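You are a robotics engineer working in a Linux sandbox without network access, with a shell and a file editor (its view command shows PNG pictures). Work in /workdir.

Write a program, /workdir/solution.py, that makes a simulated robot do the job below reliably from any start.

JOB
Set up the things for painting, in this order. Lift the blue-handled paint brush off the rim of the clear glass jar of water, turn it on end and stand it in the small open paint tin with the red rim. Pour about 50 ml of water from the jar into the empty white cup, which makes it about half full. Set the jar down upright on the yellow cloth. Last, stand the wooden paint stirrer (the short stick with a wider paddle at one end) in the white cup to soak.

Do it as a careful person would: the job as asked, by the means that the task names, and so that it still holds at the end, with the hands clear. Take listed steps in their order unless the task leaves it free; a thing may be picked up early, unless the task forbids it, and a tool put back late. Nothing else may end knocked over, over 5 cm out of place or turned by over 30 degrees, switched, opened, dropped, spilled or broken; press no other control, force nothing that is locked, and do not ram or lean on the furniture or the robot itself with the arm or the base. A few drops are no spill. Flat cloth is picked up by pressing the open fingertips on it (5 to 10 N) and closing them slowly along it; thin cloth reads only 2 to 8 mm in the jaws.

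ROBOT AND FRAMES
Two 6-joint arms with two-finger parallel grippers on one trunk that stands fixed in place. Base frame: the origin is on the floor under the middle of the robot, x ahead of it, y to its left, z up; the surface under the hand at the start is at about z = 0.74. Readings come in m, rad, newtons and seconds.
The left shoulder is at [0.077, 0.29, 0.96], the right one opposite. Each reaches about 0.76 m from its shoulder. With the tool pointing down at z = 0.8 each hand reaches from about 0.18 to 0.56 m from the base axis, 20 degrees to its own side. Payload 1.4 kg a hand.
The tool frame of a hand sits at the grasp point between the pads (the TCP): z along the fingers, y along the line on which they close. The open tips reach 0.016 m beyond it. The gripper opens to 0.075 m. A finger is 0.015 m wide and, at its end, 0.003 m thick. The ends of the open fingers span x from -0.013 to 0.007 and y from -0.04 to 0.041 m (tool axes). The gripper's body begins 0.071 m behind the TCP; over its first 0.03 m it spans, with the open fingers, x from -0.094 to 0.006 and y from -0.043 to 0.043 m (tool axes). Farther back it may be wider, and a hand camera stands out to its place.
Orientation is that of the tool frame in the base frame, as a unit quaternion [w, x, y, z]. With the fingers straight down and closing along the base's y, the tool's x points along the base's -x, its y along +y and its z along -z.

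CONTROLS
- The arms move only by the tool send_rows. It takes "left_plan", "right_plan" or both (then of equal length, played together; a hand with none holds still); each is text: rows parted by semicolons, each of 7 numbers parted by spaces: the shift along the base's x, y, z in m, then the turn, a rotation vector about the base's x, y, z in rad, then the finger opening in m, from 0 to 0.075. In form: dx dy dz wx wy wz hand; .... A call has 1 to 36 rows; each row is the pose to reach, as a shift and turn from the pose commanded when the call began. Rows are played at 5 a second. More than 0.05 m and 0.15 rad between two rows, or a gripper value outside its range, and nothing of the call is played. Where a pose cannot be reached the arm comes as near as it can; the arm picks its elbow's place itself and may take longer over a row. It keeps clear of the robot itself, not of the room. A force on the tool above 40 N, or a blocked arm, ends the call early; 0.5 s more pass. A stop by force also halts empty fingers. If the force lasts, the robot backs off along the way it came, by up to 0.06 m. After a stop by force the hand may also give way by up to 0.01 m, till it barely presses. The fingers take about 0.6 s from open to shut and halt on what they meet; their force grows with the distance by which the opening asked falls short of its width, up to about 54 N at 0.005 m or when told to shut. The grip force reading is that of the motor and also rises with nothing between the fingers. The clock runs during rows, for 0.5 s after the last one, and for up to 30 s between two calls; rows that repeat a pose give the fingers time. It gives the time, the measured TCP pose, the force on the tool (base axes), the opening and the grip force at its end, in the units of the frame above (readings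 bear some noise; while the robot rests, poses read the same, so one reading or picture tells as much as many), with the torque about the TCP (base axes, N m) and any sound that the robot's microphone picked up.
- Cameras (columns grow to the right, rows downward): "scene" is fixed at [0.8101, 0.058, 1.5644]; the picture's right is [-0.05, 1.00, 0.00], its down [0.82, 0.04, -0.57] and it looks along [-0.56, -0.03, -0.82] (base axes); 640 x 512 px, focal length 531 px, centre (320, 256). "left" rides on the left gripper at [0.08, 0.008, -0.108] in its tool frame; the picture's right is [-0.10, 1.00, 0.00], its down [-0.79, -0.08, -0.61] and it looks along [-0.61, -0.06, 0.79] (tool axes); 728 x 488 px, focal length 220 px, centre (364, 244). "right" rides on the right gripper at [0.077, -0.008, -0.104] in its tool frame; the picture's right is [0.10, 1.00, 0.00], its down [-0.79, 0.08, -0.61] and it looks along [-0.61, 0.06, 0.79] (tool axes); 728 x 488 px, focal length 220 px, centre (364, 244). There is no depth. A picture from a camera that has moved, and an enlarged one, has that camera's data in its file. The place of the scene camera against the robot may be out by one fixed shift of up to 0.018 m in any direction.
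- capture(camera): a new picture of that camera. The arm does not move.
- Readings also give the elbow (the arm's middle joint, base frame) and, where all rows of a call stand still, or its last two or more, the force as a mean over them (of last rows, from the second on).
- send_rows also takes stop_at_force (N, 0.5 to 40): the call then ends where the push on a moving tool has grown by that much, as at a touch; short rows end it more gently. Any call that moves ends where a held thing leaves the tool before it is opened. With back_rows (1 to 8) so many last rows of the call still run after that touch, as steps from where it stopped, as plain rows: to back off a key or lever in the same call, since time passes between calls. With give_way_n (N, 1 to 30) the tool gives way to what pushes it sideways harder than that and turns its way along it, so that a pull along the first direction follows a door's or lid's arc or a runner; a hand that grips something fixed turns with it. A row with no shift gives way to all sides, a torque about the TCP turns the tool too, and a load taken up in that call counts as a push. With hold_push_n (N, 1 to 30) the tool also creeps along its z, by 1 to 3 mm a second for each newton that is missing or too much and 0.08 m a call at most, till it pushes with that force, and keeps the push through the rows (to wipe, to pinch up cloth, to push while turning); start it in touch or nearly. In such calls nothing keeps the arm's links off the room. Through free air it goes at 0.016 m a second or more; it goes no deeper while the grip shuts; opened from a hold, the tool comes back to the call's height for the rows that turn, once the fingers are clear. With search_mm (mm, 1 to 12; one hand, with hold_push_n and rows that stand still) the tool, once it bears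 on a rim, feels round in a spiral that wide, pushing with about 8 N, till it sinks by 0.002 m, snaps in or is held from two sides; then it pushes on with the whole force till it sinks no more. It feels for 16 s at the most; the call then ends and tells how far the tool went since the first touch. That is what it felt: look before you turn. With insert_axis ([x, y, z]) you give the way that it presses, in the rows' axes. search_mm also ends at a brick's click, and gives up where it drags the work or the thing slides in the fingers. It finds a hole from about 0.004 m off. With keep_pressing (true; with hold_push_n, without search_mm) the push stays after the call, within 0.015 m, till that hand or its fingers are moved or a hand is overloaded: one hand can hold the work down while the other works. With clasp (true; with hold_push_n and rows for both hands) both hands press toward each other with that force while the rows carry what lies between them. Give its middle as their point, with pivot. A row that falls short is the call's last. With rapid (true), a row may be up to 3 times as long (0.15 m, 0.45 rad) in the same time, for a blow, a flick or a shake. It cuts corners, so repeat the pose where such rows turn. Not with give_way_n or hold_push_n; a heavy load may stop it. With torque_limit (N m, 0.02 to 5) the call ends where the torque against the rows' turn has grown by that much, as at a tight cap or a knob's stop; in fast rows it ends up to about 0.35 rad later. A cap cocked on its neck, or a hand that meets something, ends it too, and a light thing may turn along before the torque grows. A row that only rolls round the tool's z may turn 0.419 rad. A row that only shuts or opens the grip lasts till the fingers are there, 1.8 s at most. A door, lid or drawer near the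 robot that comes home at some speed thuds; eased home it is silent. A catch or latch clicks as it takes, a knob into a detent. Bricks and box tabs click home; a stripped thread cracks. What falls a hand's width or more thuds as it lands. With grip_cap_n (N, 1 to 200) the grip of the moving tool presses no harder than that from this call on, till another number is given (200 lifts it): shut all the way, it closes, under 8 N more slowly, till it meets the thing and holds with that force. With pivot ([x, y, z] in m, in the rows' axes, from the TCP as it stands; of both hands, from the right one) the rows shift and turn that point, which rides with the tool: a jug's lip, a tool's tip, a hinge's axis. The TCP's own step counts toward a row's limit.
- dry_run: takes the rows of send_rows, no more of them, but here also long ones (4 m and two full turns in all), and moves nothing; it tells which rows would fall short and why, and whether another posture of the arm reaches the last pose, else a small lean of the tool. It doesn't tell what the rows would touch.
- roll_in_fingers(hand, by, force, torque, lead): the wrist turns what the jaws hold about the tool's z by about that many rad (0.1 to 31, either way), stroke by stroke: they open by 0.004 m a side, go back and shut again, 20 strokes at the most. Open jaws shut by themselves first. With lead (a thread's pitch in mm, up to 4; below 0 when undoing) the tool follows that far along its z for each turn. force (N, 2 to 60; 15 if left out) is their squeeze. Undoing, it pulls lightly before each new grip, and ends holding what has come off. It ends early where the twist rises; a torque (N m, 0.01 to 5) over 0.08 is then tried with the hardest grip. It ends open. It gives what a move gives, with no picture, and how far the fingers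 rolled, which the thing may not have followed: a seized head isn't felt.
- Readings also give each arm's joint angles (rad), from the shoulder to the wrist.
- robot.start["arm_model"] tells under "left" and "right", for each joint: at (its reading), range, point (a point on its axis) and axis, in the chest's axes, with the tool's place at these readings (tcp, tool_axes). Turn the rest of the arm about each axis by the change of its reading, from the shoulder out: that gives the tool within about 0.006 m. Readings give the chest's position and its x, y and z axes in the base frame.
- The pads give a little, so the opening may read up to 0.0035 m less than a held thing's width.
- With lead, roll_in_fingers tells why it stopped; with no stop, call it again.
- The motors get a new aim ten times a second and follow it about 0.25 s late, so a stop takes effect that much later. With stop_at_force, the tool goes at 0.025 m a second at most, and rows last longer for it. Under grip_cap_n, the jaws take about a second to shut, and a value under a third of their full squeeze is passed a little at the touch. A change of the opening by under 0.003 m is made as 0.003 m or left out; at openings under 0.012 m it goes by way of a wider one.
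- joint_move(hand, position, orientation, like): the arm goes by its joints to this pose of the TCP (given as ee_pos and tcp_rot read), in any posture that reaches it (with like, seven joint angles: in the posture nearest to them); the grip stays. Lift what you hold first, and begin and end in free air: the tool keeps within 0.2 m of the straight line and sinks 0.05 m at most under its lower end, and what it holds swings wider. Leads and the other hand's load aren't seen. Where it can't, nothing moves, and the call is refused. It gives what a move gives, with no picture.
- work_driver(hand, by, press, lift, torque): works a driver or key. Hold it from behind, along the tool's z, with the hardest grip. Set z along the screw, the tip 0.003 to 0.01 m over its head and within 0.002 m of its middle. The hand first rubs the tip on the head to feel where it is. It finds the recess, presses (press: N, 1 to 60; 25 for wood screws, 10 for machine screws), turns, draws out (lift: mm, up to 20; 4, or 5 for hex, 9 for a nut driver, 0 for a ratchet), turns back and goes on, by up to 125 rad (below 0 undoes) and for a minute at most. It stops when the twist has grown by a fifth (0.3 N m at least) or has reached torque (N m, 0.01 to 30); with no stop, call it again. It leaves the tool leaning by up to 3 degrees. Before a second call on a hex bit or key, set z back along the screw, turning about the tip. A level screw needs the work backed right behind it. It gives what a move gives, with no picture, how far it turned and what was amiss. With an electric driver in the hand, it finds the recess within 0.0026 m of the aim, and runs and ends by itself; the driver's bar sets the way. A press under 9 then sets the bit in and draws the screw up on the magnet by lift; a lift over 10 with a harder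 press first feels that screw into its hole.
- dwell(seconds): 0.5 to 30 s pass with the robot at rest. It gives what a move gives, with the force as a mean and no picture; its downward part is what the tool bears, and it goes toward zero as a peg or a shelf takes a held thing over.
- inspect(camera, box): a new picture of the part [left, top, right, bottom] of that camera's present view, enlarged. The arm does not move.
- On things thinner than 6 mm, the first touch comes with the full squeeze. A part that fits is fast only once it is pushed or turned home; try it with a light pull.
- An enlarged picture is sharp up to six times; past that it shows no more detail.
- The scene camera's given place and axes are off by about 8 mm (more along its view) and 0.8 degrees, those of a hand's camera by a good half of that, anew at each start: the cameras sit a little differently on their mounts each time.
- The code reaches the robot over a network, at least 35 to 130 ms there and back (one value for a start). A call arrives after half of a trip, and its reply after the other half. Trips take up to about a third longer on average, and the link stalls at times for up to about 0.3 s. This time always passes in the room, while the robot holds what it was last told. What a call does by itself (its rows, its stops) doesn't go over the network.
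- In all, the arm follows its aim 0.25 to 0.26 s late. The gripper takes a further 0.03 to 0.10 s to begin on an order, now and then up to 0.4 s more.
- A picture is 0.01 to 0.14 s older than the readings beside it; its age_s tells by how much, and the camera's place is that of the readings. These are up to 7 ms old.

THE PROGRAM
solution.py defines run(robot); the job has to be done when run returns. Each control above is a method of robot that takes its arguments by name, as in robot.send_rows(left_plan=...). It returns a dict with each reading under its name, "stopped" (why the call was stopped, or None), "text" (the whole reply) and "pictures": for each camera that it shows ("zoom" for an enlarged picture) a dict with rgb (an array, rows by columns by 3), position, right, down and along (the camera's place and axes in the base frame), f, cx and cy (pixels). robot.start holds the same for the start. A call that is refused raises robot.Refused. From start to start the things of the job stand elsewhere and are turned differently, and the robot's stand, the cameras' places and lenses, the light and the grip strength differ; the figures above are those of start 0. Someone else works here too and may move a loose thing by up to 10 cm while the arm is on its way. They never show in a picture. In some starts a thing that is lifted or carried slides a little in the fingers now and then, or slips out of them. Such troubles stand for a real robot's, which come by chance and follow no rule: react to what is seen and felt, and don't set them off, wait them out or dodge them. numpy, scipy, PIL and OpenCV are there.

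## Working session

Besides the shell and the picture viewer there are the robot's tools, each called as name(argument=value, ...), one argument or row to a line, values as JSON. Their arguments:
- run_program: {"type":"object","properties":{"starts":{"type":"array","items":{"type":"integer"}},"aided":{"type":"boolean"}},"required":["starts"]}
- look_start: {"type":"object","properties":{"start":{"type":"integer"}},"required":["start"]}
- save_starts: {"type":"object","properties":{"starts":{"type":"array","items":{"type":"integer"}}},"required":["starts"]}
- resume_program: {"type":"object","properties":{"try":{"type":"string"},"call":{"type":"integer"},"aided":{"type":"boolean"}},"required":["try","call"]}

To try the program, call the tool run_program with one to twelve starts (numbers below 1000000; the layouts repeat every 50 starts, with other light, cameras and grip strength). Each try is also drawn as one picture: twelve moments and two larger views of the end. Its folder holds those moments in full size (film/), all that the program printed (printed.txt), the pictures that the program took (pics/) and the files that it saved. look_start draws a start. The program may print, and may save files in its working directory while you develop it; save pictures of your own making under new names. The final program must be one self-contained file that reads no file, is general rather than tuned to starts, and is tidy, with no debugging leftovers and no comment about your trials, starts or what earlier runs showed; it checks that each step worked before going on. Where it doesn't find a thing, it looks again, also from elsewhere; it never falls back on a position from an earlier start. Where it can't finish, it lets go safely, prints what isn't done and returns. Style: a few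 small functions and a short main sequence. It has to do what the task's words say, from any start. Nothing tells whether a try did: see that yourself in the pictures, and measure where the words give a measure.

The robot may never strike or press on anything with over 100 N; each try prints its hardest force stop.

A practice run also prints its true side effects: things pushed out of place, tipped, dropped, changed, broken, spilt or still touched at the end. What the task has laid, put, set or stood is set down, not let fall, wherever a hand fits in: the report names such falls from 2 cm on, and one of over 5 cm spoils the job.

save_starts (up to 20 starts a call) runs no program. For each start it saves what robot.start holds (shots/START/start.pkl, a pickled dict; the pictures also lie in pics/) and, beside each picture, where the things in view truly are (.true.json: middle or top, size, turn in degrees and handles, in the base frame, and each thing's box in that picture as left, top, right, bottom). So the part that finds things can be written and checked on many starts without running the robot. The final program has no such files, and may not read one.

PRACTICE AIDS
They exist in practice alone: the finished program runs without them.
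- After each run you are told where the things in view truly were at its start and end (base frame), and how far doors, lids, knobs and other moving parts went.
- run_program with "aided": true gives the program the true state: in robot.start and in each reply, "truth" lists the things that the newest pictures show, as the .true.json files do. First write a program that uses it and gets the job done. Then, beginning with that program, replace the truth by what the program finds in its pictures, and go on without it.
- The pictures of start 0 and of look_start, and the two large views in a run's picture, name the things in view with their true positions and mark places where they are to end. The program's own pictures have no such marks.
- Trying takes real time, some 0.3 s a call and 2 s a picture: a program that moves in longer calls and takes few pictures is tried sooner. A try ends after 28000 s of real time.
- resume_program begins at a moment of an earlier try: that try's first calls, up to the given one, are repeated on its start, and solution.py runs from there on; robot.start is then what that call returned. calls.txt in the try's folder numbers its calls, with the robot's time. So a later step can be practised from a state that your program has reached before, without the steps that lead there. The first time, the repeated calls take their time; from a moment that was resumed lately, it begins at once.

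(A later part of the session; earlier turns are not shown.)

View /workdir/dev/m0.png

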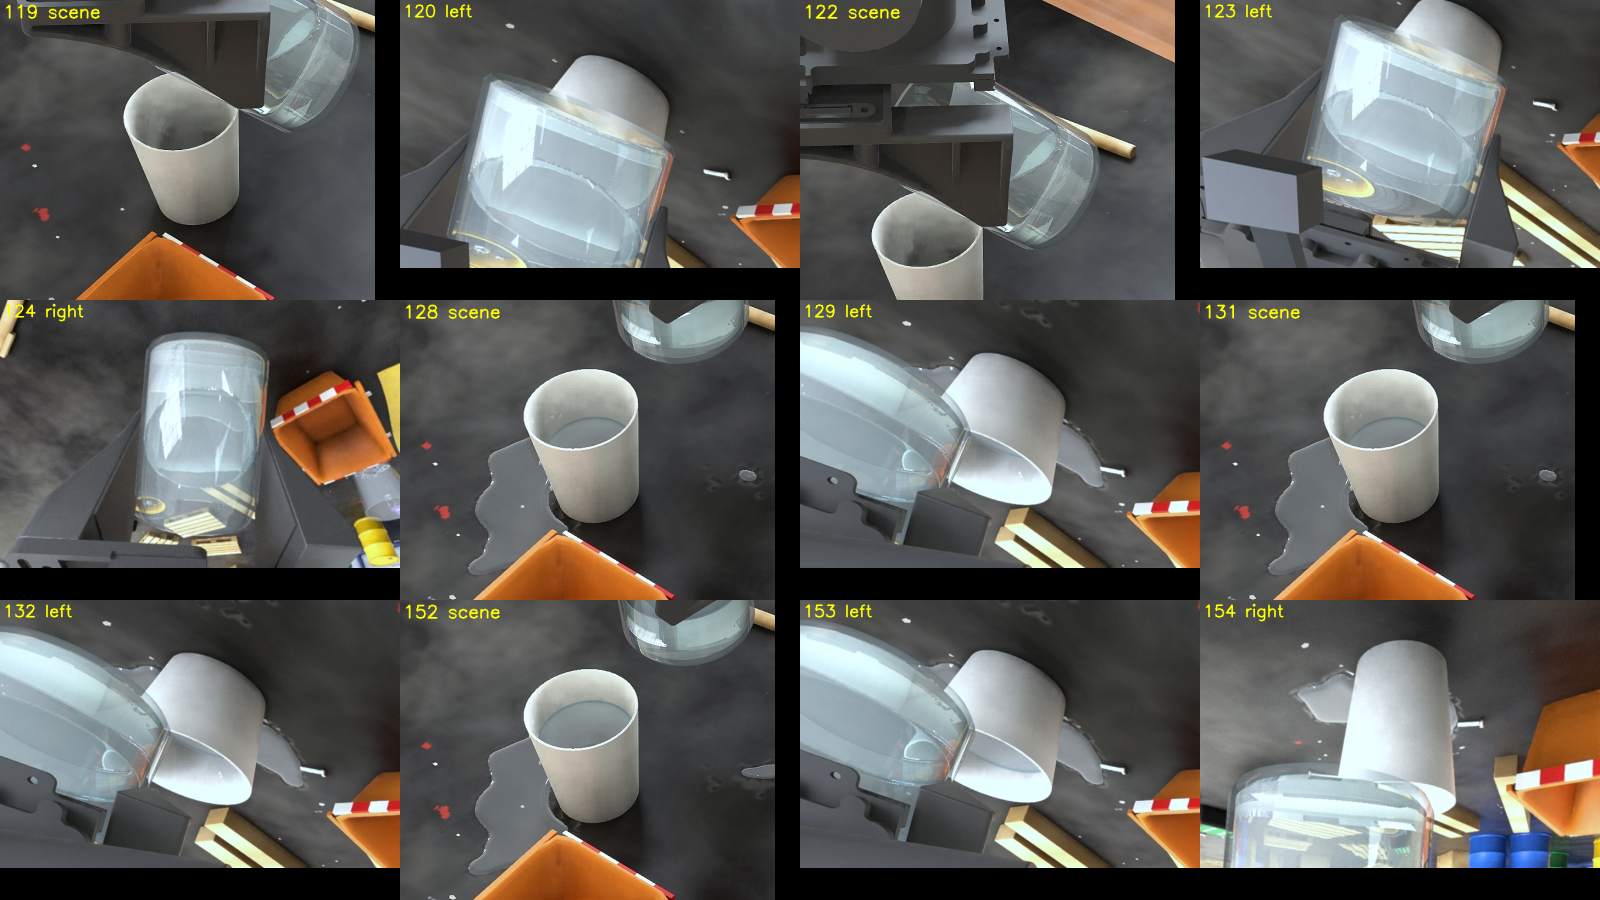

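```bash
cd /workdir/dev; wc -l parts/*; cat parts/10_geometry* parts/20_arm*
```

```text
  103 parts/10_geometry.py
  177 parts/20_arm.py
  144 parts/30_views.py
  108 parts/40_rig.py
  142 parts/50_outline.py
  151 parts/60_bench.py
  158 parts/70_plan.py
  259 parts/80_sticks.py
  198 parts/85_jar.py
   58 parts/90_main.py
 1498 total
"""Sets up the things for painting: brush into the tin, 50 ml of water into the
cup, jar onto the cloth, stirrer into the cup.

The arms' readings and the cameras' stated places are only roughly right, so the
program first calibrates them against one another on the grain of the bench.
Things are then found by matching their outlines in the pictures, and each grasp
is picked from many candidates for reach and clearance.
"""
import contextlib
import functools
import itertools

import cv2
import numpy as np
from scipy.optimize import least_squares
from scipy.spatial.transform import Rotation

BENCH = 0.74
X, Y, Z = np.eye(3)
rad, inv = np.radians, np.linalg.inv


class Trouble(Exception):
    """A step cannot be done."""


class Retry(Exception):
    """Something has moved, slipped or been in the way; the step may be tried anew."""


class Awkward(Retry):
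    """The arm cannot go on as it stands; what it holds has to be put down first."""


# ---------------------------------------------------------------- geometry

def unit(v):
    return v / (np.linalg.norm(v, axis=-1, keepdims=True) + 1e-12)


def frame(place=(0, 0, 0), turn=np.eye(3)):
    """4x4 poses from places and rotation matrices."""
    place, turn = np.asarray(place, float), np.asarray(turn, float)
    pose = np.zeros(np.broadcast_shapes(place.shape[:-1], turn.shape[:-2]) + (4, 4))
    pose[..., :3, :3], pose[..., :3, 3], pose[..., 3, 3] = turn, place, 1
    return pose


def spin(axis, angle):
    """Poses turned about coordinate axis 0, 1 or 2."""
    i, j = (axis + 1) % 3, (axis + 2) % 3
    pose = np.zeros(np.shape(angle) + (4, 4))
    pose[..., axis, axis] = pose[..., 3, 3] = 1
    pose[..., i, i] = pose[..., j, j] = np.cos(angle)
    pose[..., j, i], pose[..., i, j] = np.sin(angle), -np.sin(angle)
    return pose


def nudge(six):
    """Poses from shifts and rotation vectors."""
    return frame(six[..., :3], Rotation.from_rotvec(six[..., 3:]).as_matrix())


def slide(x=0, y=0, z=0):
    """Poses that are only shifted."""
    return frame(np.stack(np.broadcast_arrays(x, y, z), -1))


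def raised(pose, height):
    return slide(z=height) @ pose


def backed(tool, distance):
    return tool @ slide(z=-np.asarray(distance))


def apply(pose, points):
    return np.asarray(points) @ np.swapaxes(pose[..., :3, :3], -1, -2) + pose[..., None, :3, 3]


def gap(start, end):
    """Shift and rotation vector, in base axes, that lead from one pose to another."""
    turn = Rotation.from_matrix(end[..., :3, :3] @ np.swapaxes(start[..., :3, :3], -1, -2))
    return end[..., :3, 3] - start[..., :3, 3], turn.as_rotvec()


def between(start, end, count):
    """Evenly spaced poses on the straight way from start to end, or to each of several ends."""
    part = np.linspace(0, 1, count)[:, None]
    shift, turn = (part * whole[..., None, :] for whole in gap(start, end))
    turn = Rotation.from_rotvec(turn.reshape(-1, 3)).as_matrix().reshape(turn.shape + (3,))
    return frame(start[:3, 3] + shift, turn @ start[:3, :3])


def grid(*ranges):
    """All combinations of the given values, one flat array for each range."""
    return [values.ravel() for values in np.meshgrid(*ranges, indexing='ij')]


def span(reach, step):
    return np.arange(-round(reach / step), round(reach / step) + 1) * step


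# ---------------------------------------------------------------- the arms

# Joints: base yaw, shoulder, elbow, wrist pitch, wrist yaw, roll; each with its axis,
# its place on the link before it, and the mass and centre of the link that it moves.
LINKS = [(2, (0, 0, 0), 0.0, (0, 0, 0)),
         (1, (0.02, 0, 0), 1.4, (0, 0, 0.132)),
         (1, (0, 0, 0.264), 1.0, (-0.03, 0, 0.122)),
         (1, (-0.06, 0, 0.245), 0.45, (0, 0, 0.037)),
         (0, (0, 0, 0.074), 0.37, (0, 0, 0.02)),
         (2, (0, 0, 0), 0.6, (0, 0, 0.07))]
WRIST_TO_TCP = np.array([0.044, 0, 0.1663])
LOWEST = np.array([-2.5, -1.53, 0.04, -1.535, -1.535, -2.059])
HIGHEST = np.array([2.5, 2.05, 3.05, 1.535, 1.535, 2.059])
FRICTION = rad([0.24, 0.55, 0.45, 0.40, 0.28, 0.26])    # how far a reading trails its command
PLAY = rad([0.13, 0.06, 0.0, 0.02, 0.06, 0.03])         # how far a link trails its reading
GIVE = rad([0.0, 0.04, 0.10, 0.45, 1.0, 0.0])           # how far a link sags per N m
OPEN = 0.075


def chain(base, joints):
    """The poses of the six links, and last that of the tool."""
    poses = [base]
    for j, (axis, place, _, _) in enumerate(LINKS):
        poses.append(poses[-1] @ frame(place) @ spin(axis, joints[..., j]))
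    return poses[1:] + [poses[-1] @ frame(WRIST_TO_TCP)]


def unchain(base, tool):
    """The joints, elbow up, that give these tool poses; NaN where out of reach."""
    local = inv(base) @ tool
    wrist = local[..., :3, 3] - local[..., :3, :3] @ WRIST_TO_TCP
    yaw = np.arctan2(wrist[..., 1], wrist[..., 0])
    turn = spin(2, -yaw) @ local
    pitch = (np.arctan2(turn[..., 0, 2], turn[..., 2, 2]) + 1) % (2 * np.pi) - 1
    out = np.hypot(wrist[..., 0], wrist[..., 1]) - 0.02 - 0.074 * np.sin(pitch)
    up = wrist[..., 2] - 0.074 * np.cos(pitch)
    upper, fore = 0.264, np.hypot(0.06, 0.245)
    cosine = (out ** 2 + up ** 2 - upper ** 2 - fore ** 2) / (2 * upper * fore)
    bend = np.arccos(np.where(abs(cosine) <= 1, cosine, np.nan))
    shoulder = np.arctan2(out, up) - np.arctan2(fore * np.sin(bend), upper + fore * cosine)
    elbow = bend + np.arctan2(0.06, 0.245)
    return np.stack([yaw, shoulder, elbow, pitch - shoulder - elbow,
                     -np.arcsin(np.clip(turn[..., 1, 2], -1, 1)),
                     np.arctan2(turn[..., 1, 0], turn[..., 1, 1])], -1)


def sag(joints, load):
    """How far each link hangs beyond its reading, with this many kg in the hand."""
    poses = chain(np.eye(4), joints)
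    weights = [(mass, apply(pose, [centre])[..., 0, :]) for pose, (_, _, mass, centre) in zip(poses, LINKS)]
    weights.append((load, poses[-1][..., :3, 3]))
    torques = [sum(9.81 * mass * np.cross(Z, at - poses[j][..., :3, 3]) for mass, at in weights[j:])
               * poses[j][..., :3, LINKS[j][0]] for j in range(6)]
    return GIVE * np.stack(torques, -2).sum(-1)


def leeway(joints):
    """The angle left to the nearest joint limit or to a stretched elbow."""
    room = np.minimum(joints - LOWEST, HIGHEST - joints).min(-1)
    return np.nan_to_num(np.minimum(room, joints[..., 2] - 0.45), nan=-1.0)


class Arm:
    """One arm. Its joints are those of the readings; its poses are the calibrated ones."""

    def __init__(self, robot, name):
        self.robot, self.name = robot, name
        self.side = 1 if name == 'right' else -1
        self.stated_base = frame((0.06, -0.3 * self.side, 0.96))
        self.errors = np.zeros(18)      # joint zeros, base pose, camera pose
        self.trend = np.zeros(6)        # which way each joint last moved
        self.opening = OPEN
        self.held = None                # the shape in the fingers, and its pose in the tool's frame
        self.read(robot.start)
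        stated_tool = chain(self.stated_base, self.joints)[-1]
        self.stated_mount = inv(stated_tool) @ stated_pose(robot.start['pictures'][name])

    def read(self, reply):
        angles = np.array(reply[self.name + '_joint angles'])[[0, 1, 3, 4, 5, 6]]
        self.joints = (angles - [0, 0, 0, 0, np.pi / 2, 0]) * self.mirror()
        self.width = reply[self.name + '_width']
        self.force = np.array(reply[self.name + '_wrist_force'])

    def mirror(self):
        return np.array([self.side, 1, 1, 1, self.side, self.side])

    def base(self):
        return self.stated_base @ nudge(self.errors[6:12])

    def mount(self):
        return self.stated_mount @ nudge(self.errors[12:])

    @property
    def load(self):
        return self.held[0].mass if self.held else 0.0

    def bent(self):
        """The joints as they stand now, short of their unknown zeros."""
        return self.joints + sag(self.joints, self.load) - PLAY * self.trend

    def links(self, joints):
        return chain(self.base(), joints + self.errors[:6] + sag(joints, self.load))

    def pose(self):
        return chain(self.base(), self.bent() + self.errors[:6])[-1]

    def held_pose(self):
        return self.pose() @ self.held[1]

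    def solve(self, tool):
        joints = unchain(self.base(), tool) - self.errors[:6]
        return joints - sag(joints, self.load)

    def rows_for(self, path, speed):
        """Respaces a path of joints to rows that start and end gently."""
        tools = chain(self.stated_base, path)[-1]
        shift, turn = (np.linalg.norm(part, axis=-1) for part in gap(tools[:-1], tools[1:]))
        length = np.r_[0, np.cumsum(np.maximum(shift / 0.034, turn / 0.1) / speed + 1e-6)]
        part = np.linspace(0, 1, int(1.25 * length[-1]) + 2)[1:]
        at = length[-1] * (part - 0.25 * np.sin(2 * np.pi * part) / (2 * np.pi))
        return np.stack([np.interp(at, length, values) for values in path.T], -1)

    def send(self, rows, **options):
        """Plays rows of joints, each pushed on by as much as friction will hold it back."""
        start = chain(self.stated_base, self.joints + FRICTION * self.trend)[-1]
        aims, last = [], self.joints
        for row in rows:
            moving = abs(row - last) > rad(0.15)
            self.trend = np.where(moving, np.sign(row - last), self.trend)
            last = np.where(moving, row, last)
            aims.append(row + FRICTION * self.trend)
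        steps = np.hstack(gap(start, chain(self.stated_base, np.array(aims))[-1]))
        plan = ';'.join(' '.join(f'{value:.5f}' for value in (*step, self.opening)) for step in steps)
        reply = self.robot.send_rows(**{self.name + '_plan': plan}, **options)
        self.read(reply)
        return reply['stopped']

    def play(self, rows):
        """Plays rows of joints and checks that the arm got there with what it held."""
        if not np.isfinite(rows).all():
            raise Retry(f'the {self.name} arm cannot reach that far')
        for part in np.array_split(np.clip(rows, LOWEST, HIGHEST), (len(rows) + 34) // 35):
            stopped = self.send(np.vstack([part, part[-1]]))
            if self.held and self.width < self.held[0].least_width:
                name, self.held = self.held[0].name, None
                raise Retry(f'the {name} has slipped out of the fingers')
            if stopped or abs(self.joints - part[-1]).max() > rad(7):
                raise Retry(f'the {self.name} arm was held up ({stopped or "it fell short"})')

    def follow(self, path, speed=1.0):
        self.play(self.rows_for(np.vstack([self.joints, path]), speed) if np.isfinite(path).all() else path)

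    def line(self, tool, speed=0.5):
        self.follow(self.solve(between(self.pose(), tool, 25)[1:]), speed)

    def reach(self, tool, speed=0.5, within=0.002):
        """Goes straight to a pose and corrects what is left over."""
        for _ in range(3):
            self.line(tool, speed)
            if np.linalg.norm(gap(self.pose(), tool)[0]) < within:
                break

    def touch_down(self, depth, drift=(0, 0, 0)):
        """Sinks by small steps, with a sideways drift, till the hand gets no lower; tells whether it met anything."""
        start, sunk = self.pose(), [0.0]
        while sunk[-1] < depth and len(sunk) < 30:
            self.line(frame((drift - Z) * (sunk[-1] + 0.003)) @ start, 0.2)
            sunk.append(start[2, 3] - self.pose()[2, 3])
            if len(sunk) > 2 and sunk[-1] - sunk[-3] < 0.0022:
                return True
        return False

    def grip(self, opening):
        self.opening = opening
        self.send([self.joints] * 4, grip_cap_n=40)
```

```bash
cd /workdir/dev; cat parts/85_jar* parts/90_main*
```

```text
# ---------------------------------------------------------------- the water

BORE, LIP, JAR_FLOOR = 0.0295, 0.0265, 0.003
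WANTED, TOO_LITTLE = 50, 43         # millilitres
CLING, WEIR = 12, 0.34              # ml that stand above the lip at rest; ml/s for each further ml ** 1.5
POUR_RATE, ROW = rad(7), 0.2        # rad/s; seconds


def gauge(bench, pose):
    """From each camera, the millilitres in the upright jar by the ring of the surface, and how far to trust that."""
    heights, readings = np.arange(0.02, 0.072, 0.00025), []
    for view in bench.close_views(JAR, pose):
        near = nudge(scatter(3000, [0.005] * 3 + [0] * 3)) @ pose
        seen = frame(near[best_of([view], JAR.edges, near, 0.001)[:10], :3, 3].mean(0), pose[:3, :3])
        scores = fits(view, [arc(BORE, 0, 0, 175, 'line')], frame(apply(seen, np.outer(heights, Z))), 0.0008)[0]
        flat = 1 - unit(view.eye - JAR.middle(pose))[2] ** 2
        readings.append((1e6 * np.pi * BORE ** 2 * (heights[scores.argmax()] - JAR_FLOOR), max(scores.max(), 0) * flat))
    print('each gauge', np.array(readings).ravel() * np.tile([1, 100], len(readings)))
    return readings


def middle_reading(readings):
    values, trust = np.transpose(sorted(readings))
    return np.interp(trust.sum() / 2, np.cumsum(trust) - trust / 2, values)


def cup_bore(height):
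    return 0.0183 + height / 8


def water_in_cup(bench):
    """The millilitres in the cup, by the water line on its far wall; None if no line is seen."""
    place = bench.places[CUP]
    view = bench.close_views(CUP, place)[0]
    pose = refine([view], CUP, place, place, np.array([0.006, 0.006, 0, 0, 0, 0]))
    heights = np.arange(0.012, 0.052, 0.00025)
    scores = [fits(view, [arc(cup_bore(height), height, 180, 45, 'line')], pose[None], 0.001)[0, 0] for height in heights]
    print('each cup level %.1f score %.2f v%d' % (heights[np.argmax(scores)] * 1e3, max(scores), view.n))
    if max(scores) > 0.55:
        return 1e6 * np.pi * 8 / 3 * (cup_bore(heights[np.argmax(scores)]) ** 3 - cup_bore(0) ** 3)
    return None


def capacity(tilts):
    """The millilitres that fit into the jar at these tilts."""
    across, height = grid(span(BORE, 0.0005), np.arange(JAR_FLOOR, JAR.length, 0.0005) + 0.00025)
    chord = 2 * np.sqrt(np.maximum(np.interp(height, [0.07, 0.082], [BORE, LIP]) ** 2 - across ** 2, 0))
    below = (height - JAR.length) * np.cos(tilts[:, None]) < (across - LIP) * np.sin(tilts[:, None])
    return 1e6 * 0.0005 ** 2 * (below @ chord)


def stroke(water, portion):
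    """The tilts, row by row, that pour a portion in one steady go; a trickle would run down the glass."""
    tilts = rad(np.arange(0, 95, 0.5))
    holds = capacity(tilts) + CLING
    first = tilts[np.argmax(holds < water)] - rad(8)
    for last in tilts[tilts > first + rad(10)]:
        rows = np.r_[np.arange(last, first, -POUR_RATE * ROW)[::-1], np.linspace(last, first - rad(5), 8)]
        left = water
        for hold in np.interp(np.arange(0, len(rows), 0.1), np.arange(len(rows)), np.interp(rows, tilts, holds)):
            left -= 0.1 * ROW * WEIR * max(left - hold, 0) ** 1.5
        if water - left > portion - 1:
            break
    return rows


# ---------------------------------------------------------------- the jar

TILTS = rad([0, 20, 40, 60, 80])
LIP_AHEAD = 0.01        # of the cup's middle, as a weak stream curls back under the lip


def pouring(cup, way, tilt):
    """Poses of the jar with its lip over the cup, just high enough to clear the cup's rim.

    The way is the heading of the pour, and how far the jar is turned about itself from it.
    """
    height = (0.011 + (CUP.radius + LIP_AHEAD) * np.cos(tilt)) / np.sin(np.maximum(tilt, 0.01))
    return (frame(cup[:3, 3]) @ spin(2, way[0]) @ slide(LIP_AHEAD, 0, CUP.length + np.minimum(height, JAR.length + 0.015))
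            @ spin(1, tilt) @ slide(-0.028, 0, -JAR.length) @ spin(2, way[1]))


def central(values):
    """Merits by heading, with a slight gain for having good neighbours."""
    return values + 0.1 * (values > 0) * np.minimum(np.roll(values, 1, 0), np.roll(values, -1, 0)).clip(0)


def best_pour(bench, arm, grip, start):
    """The merit of the best way to pour with the jar so gripped, coming from the tool pose start, and that way."""
    way = np.array(grid(HEADINGS, rad(span(90, 30))))
    tools = pouring(bench.places[CUP], way[..., None], TILTS) @ inv(grip)
    values = np.minimum(merit(bench, arm, tools, 2 * JAR.radius, spare=[JAR]),
                        merit(bench, arm, tools, 2 * JAR.radius, (JAR, grip), spare=[JAR, CUP])).min(1)
    ranks = central(values.reshape(len(HEADINGS), -1)).ravel()
    ranks += (values > 0) * (directness(arm, start, tools[:, 0]) + 0.003 * (np.pi / 2 - abs(way[1])))
    return values[ranks.argmax()], way[:, ranks.argmax()]


def best_on_cloth(bench, arm, grip, start):
    spots, insets = bench.cloth
    return best_rest(bench, arm, (JAR, grip), start, spots, 0.15 * (insets.max() - insets))


def best_jar_grasp(bench):
    """The arm and grasp with which the jar is best poured from, if that is yet to do, and set on the cloth."""
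    place, options = frame(bench.places[JAR][:3, 3]), []
    for arm, down, flip in itertools.product(bench.rig.arms, rad([31, 37, 45, 55]), (0, np.pi)):
        grasp = slide(z=0.048) @ spin(1, np.pi / 2 + down) @ spin(2, flip) @ slide(0.003, 0, 0)
        values = central(merit(bench, arm, approach(place @ spin(2, HEADINGS) @ grasp), OPEN, spare=[JAR]).min(1))
        for heading in HEADINGS[(values > 0) & (values >= np.roll(values, 1)) & (values > np.roll(values, -1))]:
            stages, tools = [values[HEADINGS == heading][0]], [place @ spin(2, heading) @ grasp]
            if bench.poured < TOO_LITTLE:
                value, way = best_pour(bench, arm, inv(grasp), tools[-1])
                stages, tools = stages + [value], tools + [pouring(bench.places[CUP], way, 0) @ grasp]
            value, rest = best_on_cloth(bench, arm, inv(grasp), tools[-1])
            stages, tools = stages + [value], tools + [rest @ grasp]
            direct = min(directness(arm, *pair) for pair in zip(tools, tools[1:]))
            if min(stages) > 0:
                options.append((min(stages) + 0.1 * sum(stages) + direct - 0.002 * down * flip, arm, heading, grasp))
    if not options:
        raise Trouble('no hand can take the jar to the cup and the cloth')
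    _, arm, heading, grasp = max(options, key=lambda option: option[0])
    bench.places[JAR] = place @ spin(2, heading)
    return arm, bench.places[JAR] @ grasp


def take_jar(bench):
    """The arm that holds the jar, after picking it up if need be."""
    arm = holder(bench, JAR)
    if not arm:
        bench.readings += gauge(bench, bench.find(JAR))
        bench.find_cloth()
        arm, grasp = best_jar_grasp(bench)
        pick_up(bench, arm, JAR, grasp)
    return arm


def pour_portion(bench, arm, portion, shortfall):
    """Takes the jar to the cup, pours from it and rights it again; tells what was in it before."""
    value, way = best_pour(bench, arm, arm.held[1], arm.pose())
    if value <= 0:
        raise Awkward('the jar cannot be tipped over the cup')

    def joints(tilts):
        return arm.solve(tool_for(arm, pouring(bench.places[CUP], way, tilts)))

    travel(bench, arm, tool_for(arm, pouring(bench.confirm(CUP), way, 0)), 0.6)
    bench.confirm(CUP)
    check_grip(bench, arm)
    water = middle_reading(bench.readings + gauge(bench, arm.held_pose()))
    tilts = stroke(water - shortfall, portion)
    print('each stroke water %.1f tilts %.1f %.1f rows %d' % (water, *np.degrees([tilts[0], tilts.max()]), len(tilts)))
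    try:
        arm.follow(joints(np.linspace(0, tilts[0], 25)), 0.5)
        bench.confirm(CUP)
        check_grip(bench, arm)
        bench.readings = []
        arm.play(joints(tilts))
        bench.rig.robot.dwell(seconds=2)
    finally:
        if arm.held:
            arm.follow(joints(np.linspace(np.arccos(arm.held_pose()[2, 2]), 0, 25)), 0.5)
    return water


def pour(bench):
    """Pours into the cup, and adds to it if that gave too little."""
    bench.find(CUP)
    arm, shortfall = take_jar(bench), 0
    for _ in range(3):
        before = pour_portion(bench, arm, WANTED - bench.poured, shortfall)
        uncover(bench, arm, CUP.middle(bench.places[CUP]))
        bench.readings = gauge(bench, arm.held_pose())
        cup = water_in_cup(bench)
        print('cup', cup, 'jar', before, before - middle_reading(bench.readings))
        bench.poured = cup or bench.poured + before - middle_reading(bench.readings)
        if bench.poured >= TOO_LITTLE:
            return
        shortfall += 0.8 * min(WANTED - bench.poured, 15)
    raise Trouble(f'only {bench.poured:.0f} ml have got into the cup')


def set_jar_down(bench):
    """Sets the jar on the cloth."""
    arm = take_jar(bench)
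    bench.find_cloth()
    value, rest = best_on_cloth(bench, arm, arm.held[1], arm.pose())
    if value <= 0:
        raise Awkward('the jar cannot be brought to the cloth')
    hover(bench, arm, rest)
    if not bench.on_cloth(rest):
        raise Retry('the cloth is not where it was')
    set_down(bench, arm, rest)
    park(bench, arm)
    if not bench.on_cloth(bench.find(JAR)):
        raise Retry('the jar is not well on the cloth')


# ---------------------------------------------------------------- the job

STEPS = [('stand the brush in the tin', lambda bench: stand_in(bench, BRUSH, TIN)),
         ('pour 50 ml of water into the cup', pour),
         ('set the jar on the cloth', set_jar_down),
         ('stand the stirrer in the cup', lambda bench: stand_in(bench, STIRRER, CUP))]


def survey(rig):
    bench = Bench(rig)
    for shape in (TIN, CUP, BRUSH):
        bench.find(shape)
    bench.places[JAR] = slide(*BRUSH.middle(bench.places[BRUSH])[:2], BENCH)
    for shape in (JAR, STIRRER):
        bench.find(shape)
    bench.map_clutter()
    return bench


def free_hands(bench):
    """Puts down whatever is held and takes both hands out of the way."""
    for arm in bench.rig.arms:
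        if arm.held:
            put_aside(bench, arm)
        park(bench, arm)


def persist(step, bench):
    """Does a step, and takes it up anew where something has moved or slipped."""
    awkward = False
    for _ in range(8):
        try:
            if awkward:
                free_hands(bench)
            return step(bench)
        except (Retry, bench.rig.robot.Refused) as reason:
            print(f'{reason}; trying again')
            awkward = isinstance(reason, Awkward)
    raise Trouble('it went wrong too often')


def run(robot):
    bench, left = None, list(STEPS)
    try:
        rig = Rig(robot)
        calibrate(rig)
        bench = survey(rig)
        while left:
            persist(left[0][1], bench)
            print('done:', left.pop(0)[0])
        for stick, vessel in ((BRUSH, TIN), (STIRRER, CUP)):
            if not stands_in(bench, stick, vessel):
                raise Trouble(f'the {stick.name} no longer stands in the {vessel.name}')
    except (Trouble, Retry, robot.Refused) as reason:
        print(f'stopping: {reason}', *(f'not done: {name}' for name, _ in left), sep='\n')
        if bench:
            with contextlib.suppress(Trouble):
                persist(free_hands, bench)
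```

```bash
cd /workdir/dev; cat parts/30_views* parts/40_rig* parts/50_outline*
```

```text
# ---------------------------------------------------------------- pictures

def stated_pose(picture):
    axes = np.stack([picture['right'], picture['down'], picture['along']], 1)
    return frame(picture['position'], Rotation.from_matrix(axes).as_matrix())


def blur(image, sigma):
    return cv2.GaussianBlur(image, (0, 0), sigma)


def pick(image, pixels):
    return cv2.remap(image, pixels.astype(np.float32), None, cv2.INTER_LINEAR)


class View:
    """A picture with its camera's pose."""

    def __init__(self, picture, pose, balance=1.0):
        self.rgb = (picture['rgb'] / balance).astype(np.float32)
        self.lens = np.array([[picture['f'], 0, picture['cx'] - 0.5],
                              [0, picture['f'], picture['cy'] - 0.5], [0, 0, 1]])
        self.pose, self.weight = pose, 1.0
        self.open = np.ones(self.rgb.shape[:2], np.float32)     # 0 where something is known to be in the way

    @property
    def eye(self):
        return self.pose[:3, 3]

    def tones(self):
        """Images in which a step of 1 is a clear edge of one colour, and one of the edges' directions."""
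        r, g, b = np.moveaxis(self.rgb, 2, 0)
        total = r + g + b + 60
        light = np.log(total / 3)
        red, blue, tan, yellow = (np.maximum(image, 0) / total for image in (
            (r - np.maximum(g, b) - abs(g - b)) / 0.12, (b - np.maximum(r, g)) / 0.09,
            np.minimum(r - b, 2.2 * (g - b) - 0.6 * (r - b)) / 0.06, (np.minimum(r, g) - b - abs(r - g)) / 0.1))
        plain = 1 - np.clip(red + blue + tan - 0.5, 0, 1)
        above = light - np.percentile(light[::4, ::4], 30)
        pale = np.clip(above / 0.5 - 0.3, 0, 1.3) * (1 - np.clip(blue - 0.5, 0, 1))
        dx, dy = (cv2.Sobel(blur(light, 0.7), -1, *order) for order in ((1, 0), (0, 1)))
        steep = dx ** 2 + dy ** 2
        return {'red': red, 'blue': blue, 'yellow': yellow, 'white': above / 0.55 * plain, 'water': above / 0.2 * plain,
                'pale': pale, 'wood': pale * cv2.dilate(np.minimum(tan, 1.3), np.ones((5, 5))),
                'line': np.dstack([dy ** 2 - dx ** 2, -2 * dx * dy]) / (steep + 6 * np.median(steep) + 1e-4)[..., None]}

    def depth(self, points):
        return (points - self.eye) @ self.pose[:3, 2]

    def hide(self, centres, radii):
        """Marks the outline of a body, given as balls, as being in the way."""
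        angle = rad(np.arange(0, 360, 45))
        ring = np.c_[np.cos(angle), np.sin(angle)] @ self.pose[:3, :2].T
        points = (centres[:, None] + np.reshape(radii, (-1, 1, 1)) * ring).reshape(-1, 3)
        pixels = self.project(points[self.depth(points) > 0.015])
        if len(pixels):
            cv2.fillConvexPoly(self.open, cv2.convexHull(np.clip(pixels, -2e4, 2e4).astype(np.int32)), 0)

    def project(self, points):
        """Pixel places of points; far outside the picture for those behind the camera."""
        seen = (points - self.eye) @ (self.pose[:3, :3] @ self.lens.T)
        return np.where(seen[..., 2:] > 0.01, seen[..., :2] / np.maximum(seen[..., 2:], 0.01), -1e4)

    def ground(self, pixels, height=BENCH):
        """Where the rays through these pixels meet a level."""
        rays = np.c_[pixels, np.ones(len(pixels))] @ (self.pose[:3, :3] @ inv(self.lens)).T
        return self.eye + rays * (height - self.eye[2]) / rays[:, 2:]

    def sample(self, image, points):
        """An image's values where it shows points given as rows by columns by 3."""
        return pick(image, self.project(points))


CELL = 0.0015
PLAN = np.stack(np.meshgrid(np.arange(0.12, 0.9, CELL), np.arange(-0.55, 0.6, CELL), [BENCH], indexing='ij'), -1)[:, :, 0]


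def cell_of(points):
    return (points[..., :2] - PLAN[0, 0, :2]) / CELL


def colour_cast(view):
    """The tint that the camera gives to the dark grey bench."""
    colours = view.sample(blur(view.rgb, 1.5), PLAN[60:400:4, 100:650:4]).reshape(-1, 3)
    colours = colours[colours.min(1) > 5]
    colours = colours[colours.sum(1) < np.percentile(colours.sum(1), 60)]
    return np.median(colours / colours.mean(1, keepdims=True), 0)


def bare_bench(view):
    """Which cells of the plan show something dark, grey and smooth."""
    rgb = blur(view.rgb, 1.0)
    light = np.log(rgb.mean(2) + 10)
    edge = np.hypot(cv2.Sobel(light, -1, 1, 0), cv2.Sobel(light, -1, 0, 1)) / 8
    bare = (edge < 0.075) & (np.ptp(rgb, axis=2) < 0.33 * (rgb.mean(2) + 25)) & (rgb.mean(2) < 175)
    bare = cv2.erode(bare.astype(np.float32), np.ones((3, 3)))
    steep = np.linalg.norm(PLAN - view.eye, axis=-1) < 3.2 * (view.eye[2] - BENCH)
    return ((view.sample(bare, PLAN) > 0.99) & steep).astype(np.float32)


def grain(view):
    """The mottling of the bench as seen from straight above, and where it is seen."""
    bare = bare_bench(view)
    light = view.sample(np.log(blur(view.rgb, 1.0).mean(2) + 10), PLAN) * bare
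    fine, coarse = (blur(light, sigma) / (blur(bare, sigma) + 1e-4) for sigma in (1.3, 6))
    detail = (fine - coarse) * bare
    spread = np.sqrt(blur(detail ** 2, 10) / (blur(bare, 10) + 1e-4))
    return np.clip(detail / (spread + 0.006), -2.5, 2.5), bare


def peak_offset(before, peak, after):
    return (before - after) / (2 * (before + after - 2 * peak) - 1e-9)


def match_grain(view, reference, reach, half=22):
    """Points on the bench where the view puts them, and where the reference does."""
    (detail, bare), (known, known_bare) = grain(view), reference
    known = np.pad(known, reach)
    pairs = []
    for i, j in itertools.product(*(range(0, size - 2 * half, half) for size in bare.shape)):
        patch = np.s_[i:i + 2 * half, j:j + 2 * half]
        shared = bare[patch] * known_bare[patch]
        if shared.mean() < 0.4:
            continue
        window = known[i:i + 2 * (half + reach), j:j + 2 * (half + reach)]
        fit = cv2.matchTemplate(window, detail[patch], cv2.TM_CCORR_NORMED)
        _, best, _, (b, a) = cv2.minMaxLoc(fit)
        if best > 0.4 and 0 < min(a, b) and max(a, b) < 2 * reach:
            shift = a - reach + peak_offset(*fit[a - 1:a + 2, b]), b - reach + peak_offset(*fit[a, b - 1:b + 2]), 0
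            middle = np.average(PLAN[patch].reshape(-1, 3), 0, shared.ravel())
            pairs.append((middle, middle + CELL * np.array(shift)))
    return np.reshape(pairs, (-1, 2, 3))


def agreeing(pairs, within):
    """Those pairs that one mapping of the plane explains, if there are enough of them."""
    if len(pairs) >= 12:
        _, good = cv2.findHomography(1e3 * pairs[:, 0, :2], 1e3 * pairs[:, 1, :2], cv2.RANSAC, 1e3 * within)
        if good is not None and good.sum() >= max(12, 0.3 * len(pairs)):
            return pairs[good.ravel() > 0]
    return pairs[:0]


# ---------------------------------------------------------------- calibration

ARM_DOUBT = np.r_[0.02, 0.02, 0.02, 0.05, 0.04, 0.04,           # joint zeros
                  0.008, 0.005, 0.004, 0.006, 0.014, 0.002,     # base pose
                  0.005, 0.005, 0.007, 0.008, 0.008, 0.008]     # camera pose
SCENE_DOUBT = np.r_[[0.015] * 3, [0.014] * 3]


class Rig:
    """Both arms and the three cameras, brought into one frame."""

    def __init__(self, robot):
        self.robot = robot
        self.arms = [Arm(robot, 'left'), Arm(robot, 'right')]
        self.pictures = dict(robot.start['pictures'])
        self.casts = {name: colour_cast(View(picture, stated_pose(picture)))
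                      for name, picture in self.pictures.items()}
        self.scene_errors = np.zeros(6)
        self.bench_view = None
        self.sightings = []

    def other(self, arm):
        return self.arms[1 - self.arms.index(arm)]

    def camera_pose(self, arm=None):
        if arm:
            return arm.pose() @ arm.mount()
        return stated_pose(self.pictures['scene']) @ nudge(self.scene_errors)

    def faces(self, arm, point):
        """Whether a point lies in the field of a hand's camera; the scene camera always counts."""
        x, y, z = apply(inv(self.camera_pose(arm)), [point])[0]
        return not arm or (abs(x) < 1.6 * z and abs(y) < 1.1 * z)

    def look(self, arm=None, at=None, size=0.1):
        """A picture from a hand's or the scene camera, enlarged round a point if one is given."""
        name, pose = arm.name if arm else 'scene', self.camera_pose(arm)
        if at is None:
            picture = self.robot.capture(camera=name)['pictures'][name]
        else:
            whole = View(self.pictures[name], pose)
            full = np.array(whole.rgb.shape[1::-1])
            pixels = whole.lens[0, 0] * size / max((at - whole.eye) @ pose[:3, 2], 0.05)
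            box = full * np.clip(pixels / full[1], 1 / 6, 0.95)
            corner = np.clip(whole.project(at) - box / 2, 0, full - box)
            picture = self.robot.inspect(camera=name, box=[int(v) for v in (*corner, *(corner + box))])['pictures']['zoom']
        return View(picture, pose, self.casts[name])

    def sight(self, arm):
        """Keeps a picture of the bench from where the hand is now."""
        view = self.look(arm)
        self.sightings.append({'arm': arm, 'joints': arm.bent(), 'view': view})
        return view

    def adopt(self, errors):
        self.arms[0].errors, self.arms[1].errors, self.scene_errors = np.split(errors, [18, 36])
        self.bench_view.pose = self.camera_pose()
        for arm in self.arms:
            own = [sighting for sighting in self.sightings if sighting['arm'] is arm]
            joints = np.array([sighting['joints'] for sighting in own]) + arm.errors[:6]
            for sighting, pose in zip(own, chain(arm.base(), joints)[-1] @ arm.mount()):
                sighting['view'].pose = pose

    def refit(self, reach, within, only=None):
        """Matches the sightings to the scene picture and fits all errors to the matches."""
        reference = grain(self.bench_view)
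        for sighting in only or self.sightings:
            pairs = agreeing(match_grain(sighting['view'], reference, reach), within)
            sighting['pixels'] = sighting['view'].project(pairs[:, 0]), self.bench_view.project(pairs[:, 1])
        doubt = np.r_[ARM_DOUBT, ARM_DOUBT, SCENE_DOUBT]

        def misfit(errors):
            self.adopt(errors)
            pixels = np.concatenate([(s['view'].project(self.bench_view.ground(s['pixels'][1])) - s['pixels'][0]).ravel()
                                     for s in self.sightings])
            return np.r_[pixels / (1 + pixels ** 2) ** 0.25 / 2, errors / doubt]

        start = np.r_[self.arms[0].errors, self.arms[1].errors, self.scene_errors]
        fit = least_squares(misfit, start, x_scale=doubt, max_nfev=25, ftol=1e-4)
        self.adopt(fit.x)
        return np.median(abs(fit.fun[:-len(doubt)])) * 2

    def matched(self, arm):
        return sum(len(s['pixels'][0]) >= 25 for s in self.sightings if s['arm'] is arm)


PARK = np.array([-0.1, -0.5, 1.85, 1.3, 0, 0])
SURVEY = np.array([[0.03, -0.06, 2.23, 0.72, -0.81, 0.5], [0.16, 0.16, 1.83, 1.28, 0.19, 1.9],
                   [0.54, 0.78, 0.89, 1.28, -0.41, 1.01], [0.61, 0.69, 1.22, 1.33, 0.71, -0.4],
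                   [1.35, 0.43, 1.73, 1.28, 0.76, -1.26], [0.81, 0.23, 2.03, 0.84, 0.6, -1.54],
                   [1.2, 0.0, 2.44, -0.43, 0.17, -1.8], [0.68, -0.72, 2.46, 0.79, -0.22, -1.87]])


def calibrate(rig):
    """Shows the bench to each hand's camera from several postures and fits the rig to it."""
    for arm in rig.arms:
        arm.follow([PARK * arm.mirror()])
    rig.bench_view = rig.look()
    for arm in rig.arms:
        for joints in [*SURVEY, PARK]:
            arm.follow([joints * arm.mirror()])
            rig.sight(arm)
    for reach, within in ((45, 0.006), (16, 0.004), (5, 0.002)):
        misfit = rig.refit(reach, within)
    if misfit > 1 or min(rig.matched(arm) for arm in rig.arms) < 4:
        raise Trouble('the cameras could not be calibrated on the bench')


# ---------------------------------------------------------------- outlines
#
# A thing's pose has its origin at the foot (for a stick: the working end) and its z along the
# thing. Its outline is a list of edges: points, directions and tone. The points are given along
# the thing's axis, across the line of sight, and toward the camera. The directions lead out of
# the tone; for a 'line', which may be light or dark, they run along it.

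def arc(radius, height, middle, half, tone, outward=1):
    """Part of a circle about the axis; angles are degrees from the side that faces the camera."""
    angle = rad(np.linspace(middle - half, middle + half, half // 6))
    out = np.c_[0 * angle, np.sin(angle), np.cos(angle)]
    normals = outward * (out - np.cos(angle)[:, None] * X) * [0.7, 1, 0.7]
    return radius * out + height * X, np.cross(X, out) if tone == 'line' else normals, tone


def flanks(foot, head, count, tone, vague=1):
    """Both sides between two (radius, height) pairs; vague ones are felt for in longer steps."""
    radius, height = np.linspace(foot, head, count).T
    sign = np.repeat([1, -1], count)
    points = np.c_[np.tile(height, 2), np.tile(radius, 2) * sign, 0 * sign]
    return points, np.outer(vague * sign, X if tone == 'line' else Y), tone


def end(height, half, outward, tone):
    across = np.linspace(-half, half, 5)
    return np.outer(across, Y) + height * X, np.tile(outward * X, (5, 1)), tone


class Shape:
    """A vessel, or a stick if the colour of its handle is given."""

    def __init__(self, name, radius, length, detail, enough, edges, colour=None, mass=0.0):
        self.name, self.radius, self.length, self.edges, self.colour = name, radius, length, edges, colour
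        self.detail, self.enough = detail, enough       # size of its finest feature; score that counts as found
        self.mass, self.least_width = mass, 0.003 if colour else 1.7 * radius
        angle, height = grid(rad(np.arange(0, 360, 120 if colour else 45)), np.linspace(0, length, 9 if colour else 4))
        self.skin = np.c_[radius * np.cos(angle), radius * np.sin(angle), height]

    def middle(self, pose):
        return pose[..., :3, 3] + pose[..., :3, 2] * self.length / 2

    def distance(self, pose, points):
        local = apply(inv(pose), points)
        out = np.hypot(local[..., 0], local[..., 1]) - self.radius
        over = abs(local[..., 2] - self.length / 2) - self.length / 2
        return np.hypot(np.maximum(out, 0), np.maximum(over, 0)) + np.minimum(np.maximum(out, over), 0)


CUP = Shape('cup', 0.027, 0.060, detail=0.002, enough=0.6, edges=[
    arc(0.027, 0.060, 180, 90, 'white'), arc(0.0195, 0.0, 0, 65, 'white'),
    flanks((0.0205, 0.008), (0.0265, 0.055), 7, 'white')])
TIN = Shape('tin', 0.028, 0.045, detail=0.0015, enough=0.55, edges=[
    arc(0.028, 0.045, 180, 120, 'red'), arc(0.0253, 0.045, 0, 80, 'red', -1), arc(0.0253, 0.045, 0, 60, 'white'),
    arc(0.0255, 0.040, 180, 60, 'red', -1), arc(0.0267, 0.004, 0, 50, 'red')])
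JAR = Shape('jar', 0.032, 0.085, detail=0.0018, enough=0.45, mass=0.3, edges=[
    arc(0.0274, 0.085, 0, 175, 'line'), arc(0.0305, 0.003, 0, 80, 'line'), flanks((0.0315, 0.008), (0.0318, 0.068), 9, 'line'),
    arc(0.0295, 0.003, 0, 60, 'water'), flanks((0.0295, 0.006), (0.0295, 0.03), 4, 'water')])
BRUSH = Shape('brush', 0.008, 0.158, detail=0.0025, enough=0.55, colour='blue', edges=[
    flanks((0.006, 0.054), (0.0045, 0.154), 12, 'blue'), end(0.050, 0.003, -1, 'blue'), end(0.158, 0.002, 1, 'blue'),
    flanks((0.007, 0.008), (0.007, 0.042), 4, 'pale', vague=3), end(0.0, 0.003, -1, 'pale')])
STIRRER = Shape('stirrer', 0.005, 0.122, detail=0.002, enough=0.6, colour='wood', edges=[
    flanks((0.004, 0.030), (0.004, 0.118), 11, 'wood'), flanks((0.007, 0.003), (0.007, 0.021), 4, 'wood'),
    end(0.0, 0.003, -1, 'wood'), end(0.122, 0.002, 1, 'wood')])


def fits(view, edges, poses, step):
    """For each pose, how well the picture shows the edges (-1 to 1), and what part of them it could show."""
    feet, axes = poses[:, :3, 3], poses[:, :3, 2]
    pixels = step * view.lens[0, 0] / max(np.median(view.depth(feet)), 0.08)
    images = {tone: blur(view.tones[tone], max(0.55 * pixels, 0.5)) for _, _, tone in edges}
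    across = unit(np.cross(view.eye - feet, axes))
    bases = np.stack([axes, across, np.cross(axes, across)], 1)
    total = np.zeros((2, len(poses)))
    for (points, directions, tone), first in itertools.product(edges, range(0, len(poses), 5000)):
        part = slice(first, first + 5000)
        inside, outside = (view.project(feet[part, None] + (points + sign * step * directions) @ bases[part]) for sign in (-1, 1))
        if tone == 'line':
            dx, dy = np.moveaxis(unit(outside - inside), 2, 0)
            rise = 2.5 * (pick(images[tone], (inside + outside) / 2) * np.dstack([dx ** 2 - dy ** 2, 2 * dx * dy])).sum(2)
        else:
            rise = 1.3 * (pick(images[tone], inside) - pick(images[tone], outside))
        seen = pick(view.open, inside) * pick(view.open, outside)
        total[:, part] += (np.tanh(rise) * seen).sum(1), seen.sum(1)
    return total / sum(len(points) for points, _, _ in edges)


def best_of(views, edges, poses, step):
    """The order of the poses, from the one that fits all views best."""
    return np.argsort(-sum(view.weight * fits(view, edges, poses, step)[0] for view in views))


def scatter(count, spread):
    return np.random.default_rng(0).uniform(-1, 1, (count, 6)) * spread


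def refine(views, shape, pose, about, spread):
    """Shifts and turns a pose, in the frame about and by up to spread, till it fits the views best."""
    for count, size, step, keep in ((9000, 1, 1.2, 1), (2000, 0.3, 0.8, 5), (1000, 0.1, 0.6, 20)):
        moves = scatter(count, size * spread)
        best = best_of(views, shape.edges, about @ nudge(moves) @ inv(about) @ pose, step * shape.detail)
        move = nudge(moves[best[:keep]].mean(0))
        pose, about = about @ move @ inv(about) @ pose, about @ move
    return pose


def certainty(views, shape, pose):
    """How well the views, each allowed to be a little out, show the thing; and how much of it they could."""
    poses = nudge(scatter(400, [0.003] * 3 + [0] * 3)) @ pose
    results = [fits(view, shape.edges, poses, 0.7 * shape.detail) for view in views]
    totals, seen = np.transpose([result[:, result[0].argmax()] for result in results])
    weights = [view.weight for view in views]
    return totals @ weights / (seen @ weights + 1e-6) * min(seen.sum() / 0.6, 1), seen.sum()


def lying(shape, middles, headings):
    """Poses of a level stick, with x pointing up."""
    return frame(middles) @ spin(2, headings) @ spin(1, -np.pi / 2) @ slide(z=-shape.length / 2)


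def candidates(views, shape, heights, area):
    """Poses in an area of the plan, with a stick's middle or a vessel's foot at these heights."""
    if not shape.colour:
        return frame(PLAN[area & (np.indices(area.shape).sum(0) % 2 == 0)])
    middles = []
    for height in heights:
        places = PLAN + height * Z
        thin = sum(cv2.morphologyEx(view.sample(np.minimum(view.tones[shape.colour], 1.5) * view.open * view.weight ** 0.5, places),
                                    cv2.MORPH_TOPHAT, np.ones((15, 15))) for view in views) * area
        middles += list(places[::2, ::2][thin[::2, ::2] >= max(0.4, np.sort(thin[::2, ::2], None)[-1500])])
    which, heading = grid(np.arange(len(middles)), rad(np.arange(0, 360, 3)))
    return lying(shape, np.reshape(middles, (-1, 3))[which], heading)


def likeliest(views, shape, poses, count):
    """Those of the poses, well apart, at which the views look most like the thing."""
    poses = poses[best_of(views, shape.edges, poses, 1.2 * shape.detail)] if len(poses) else poses
    for _ in range(count):
        if len(poses):
            yield poses[0]
            poses = poses[np.linalg.norm(shape.middle(poses) - shape.middle(poses[0]), axis=1) > 0.035]
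```

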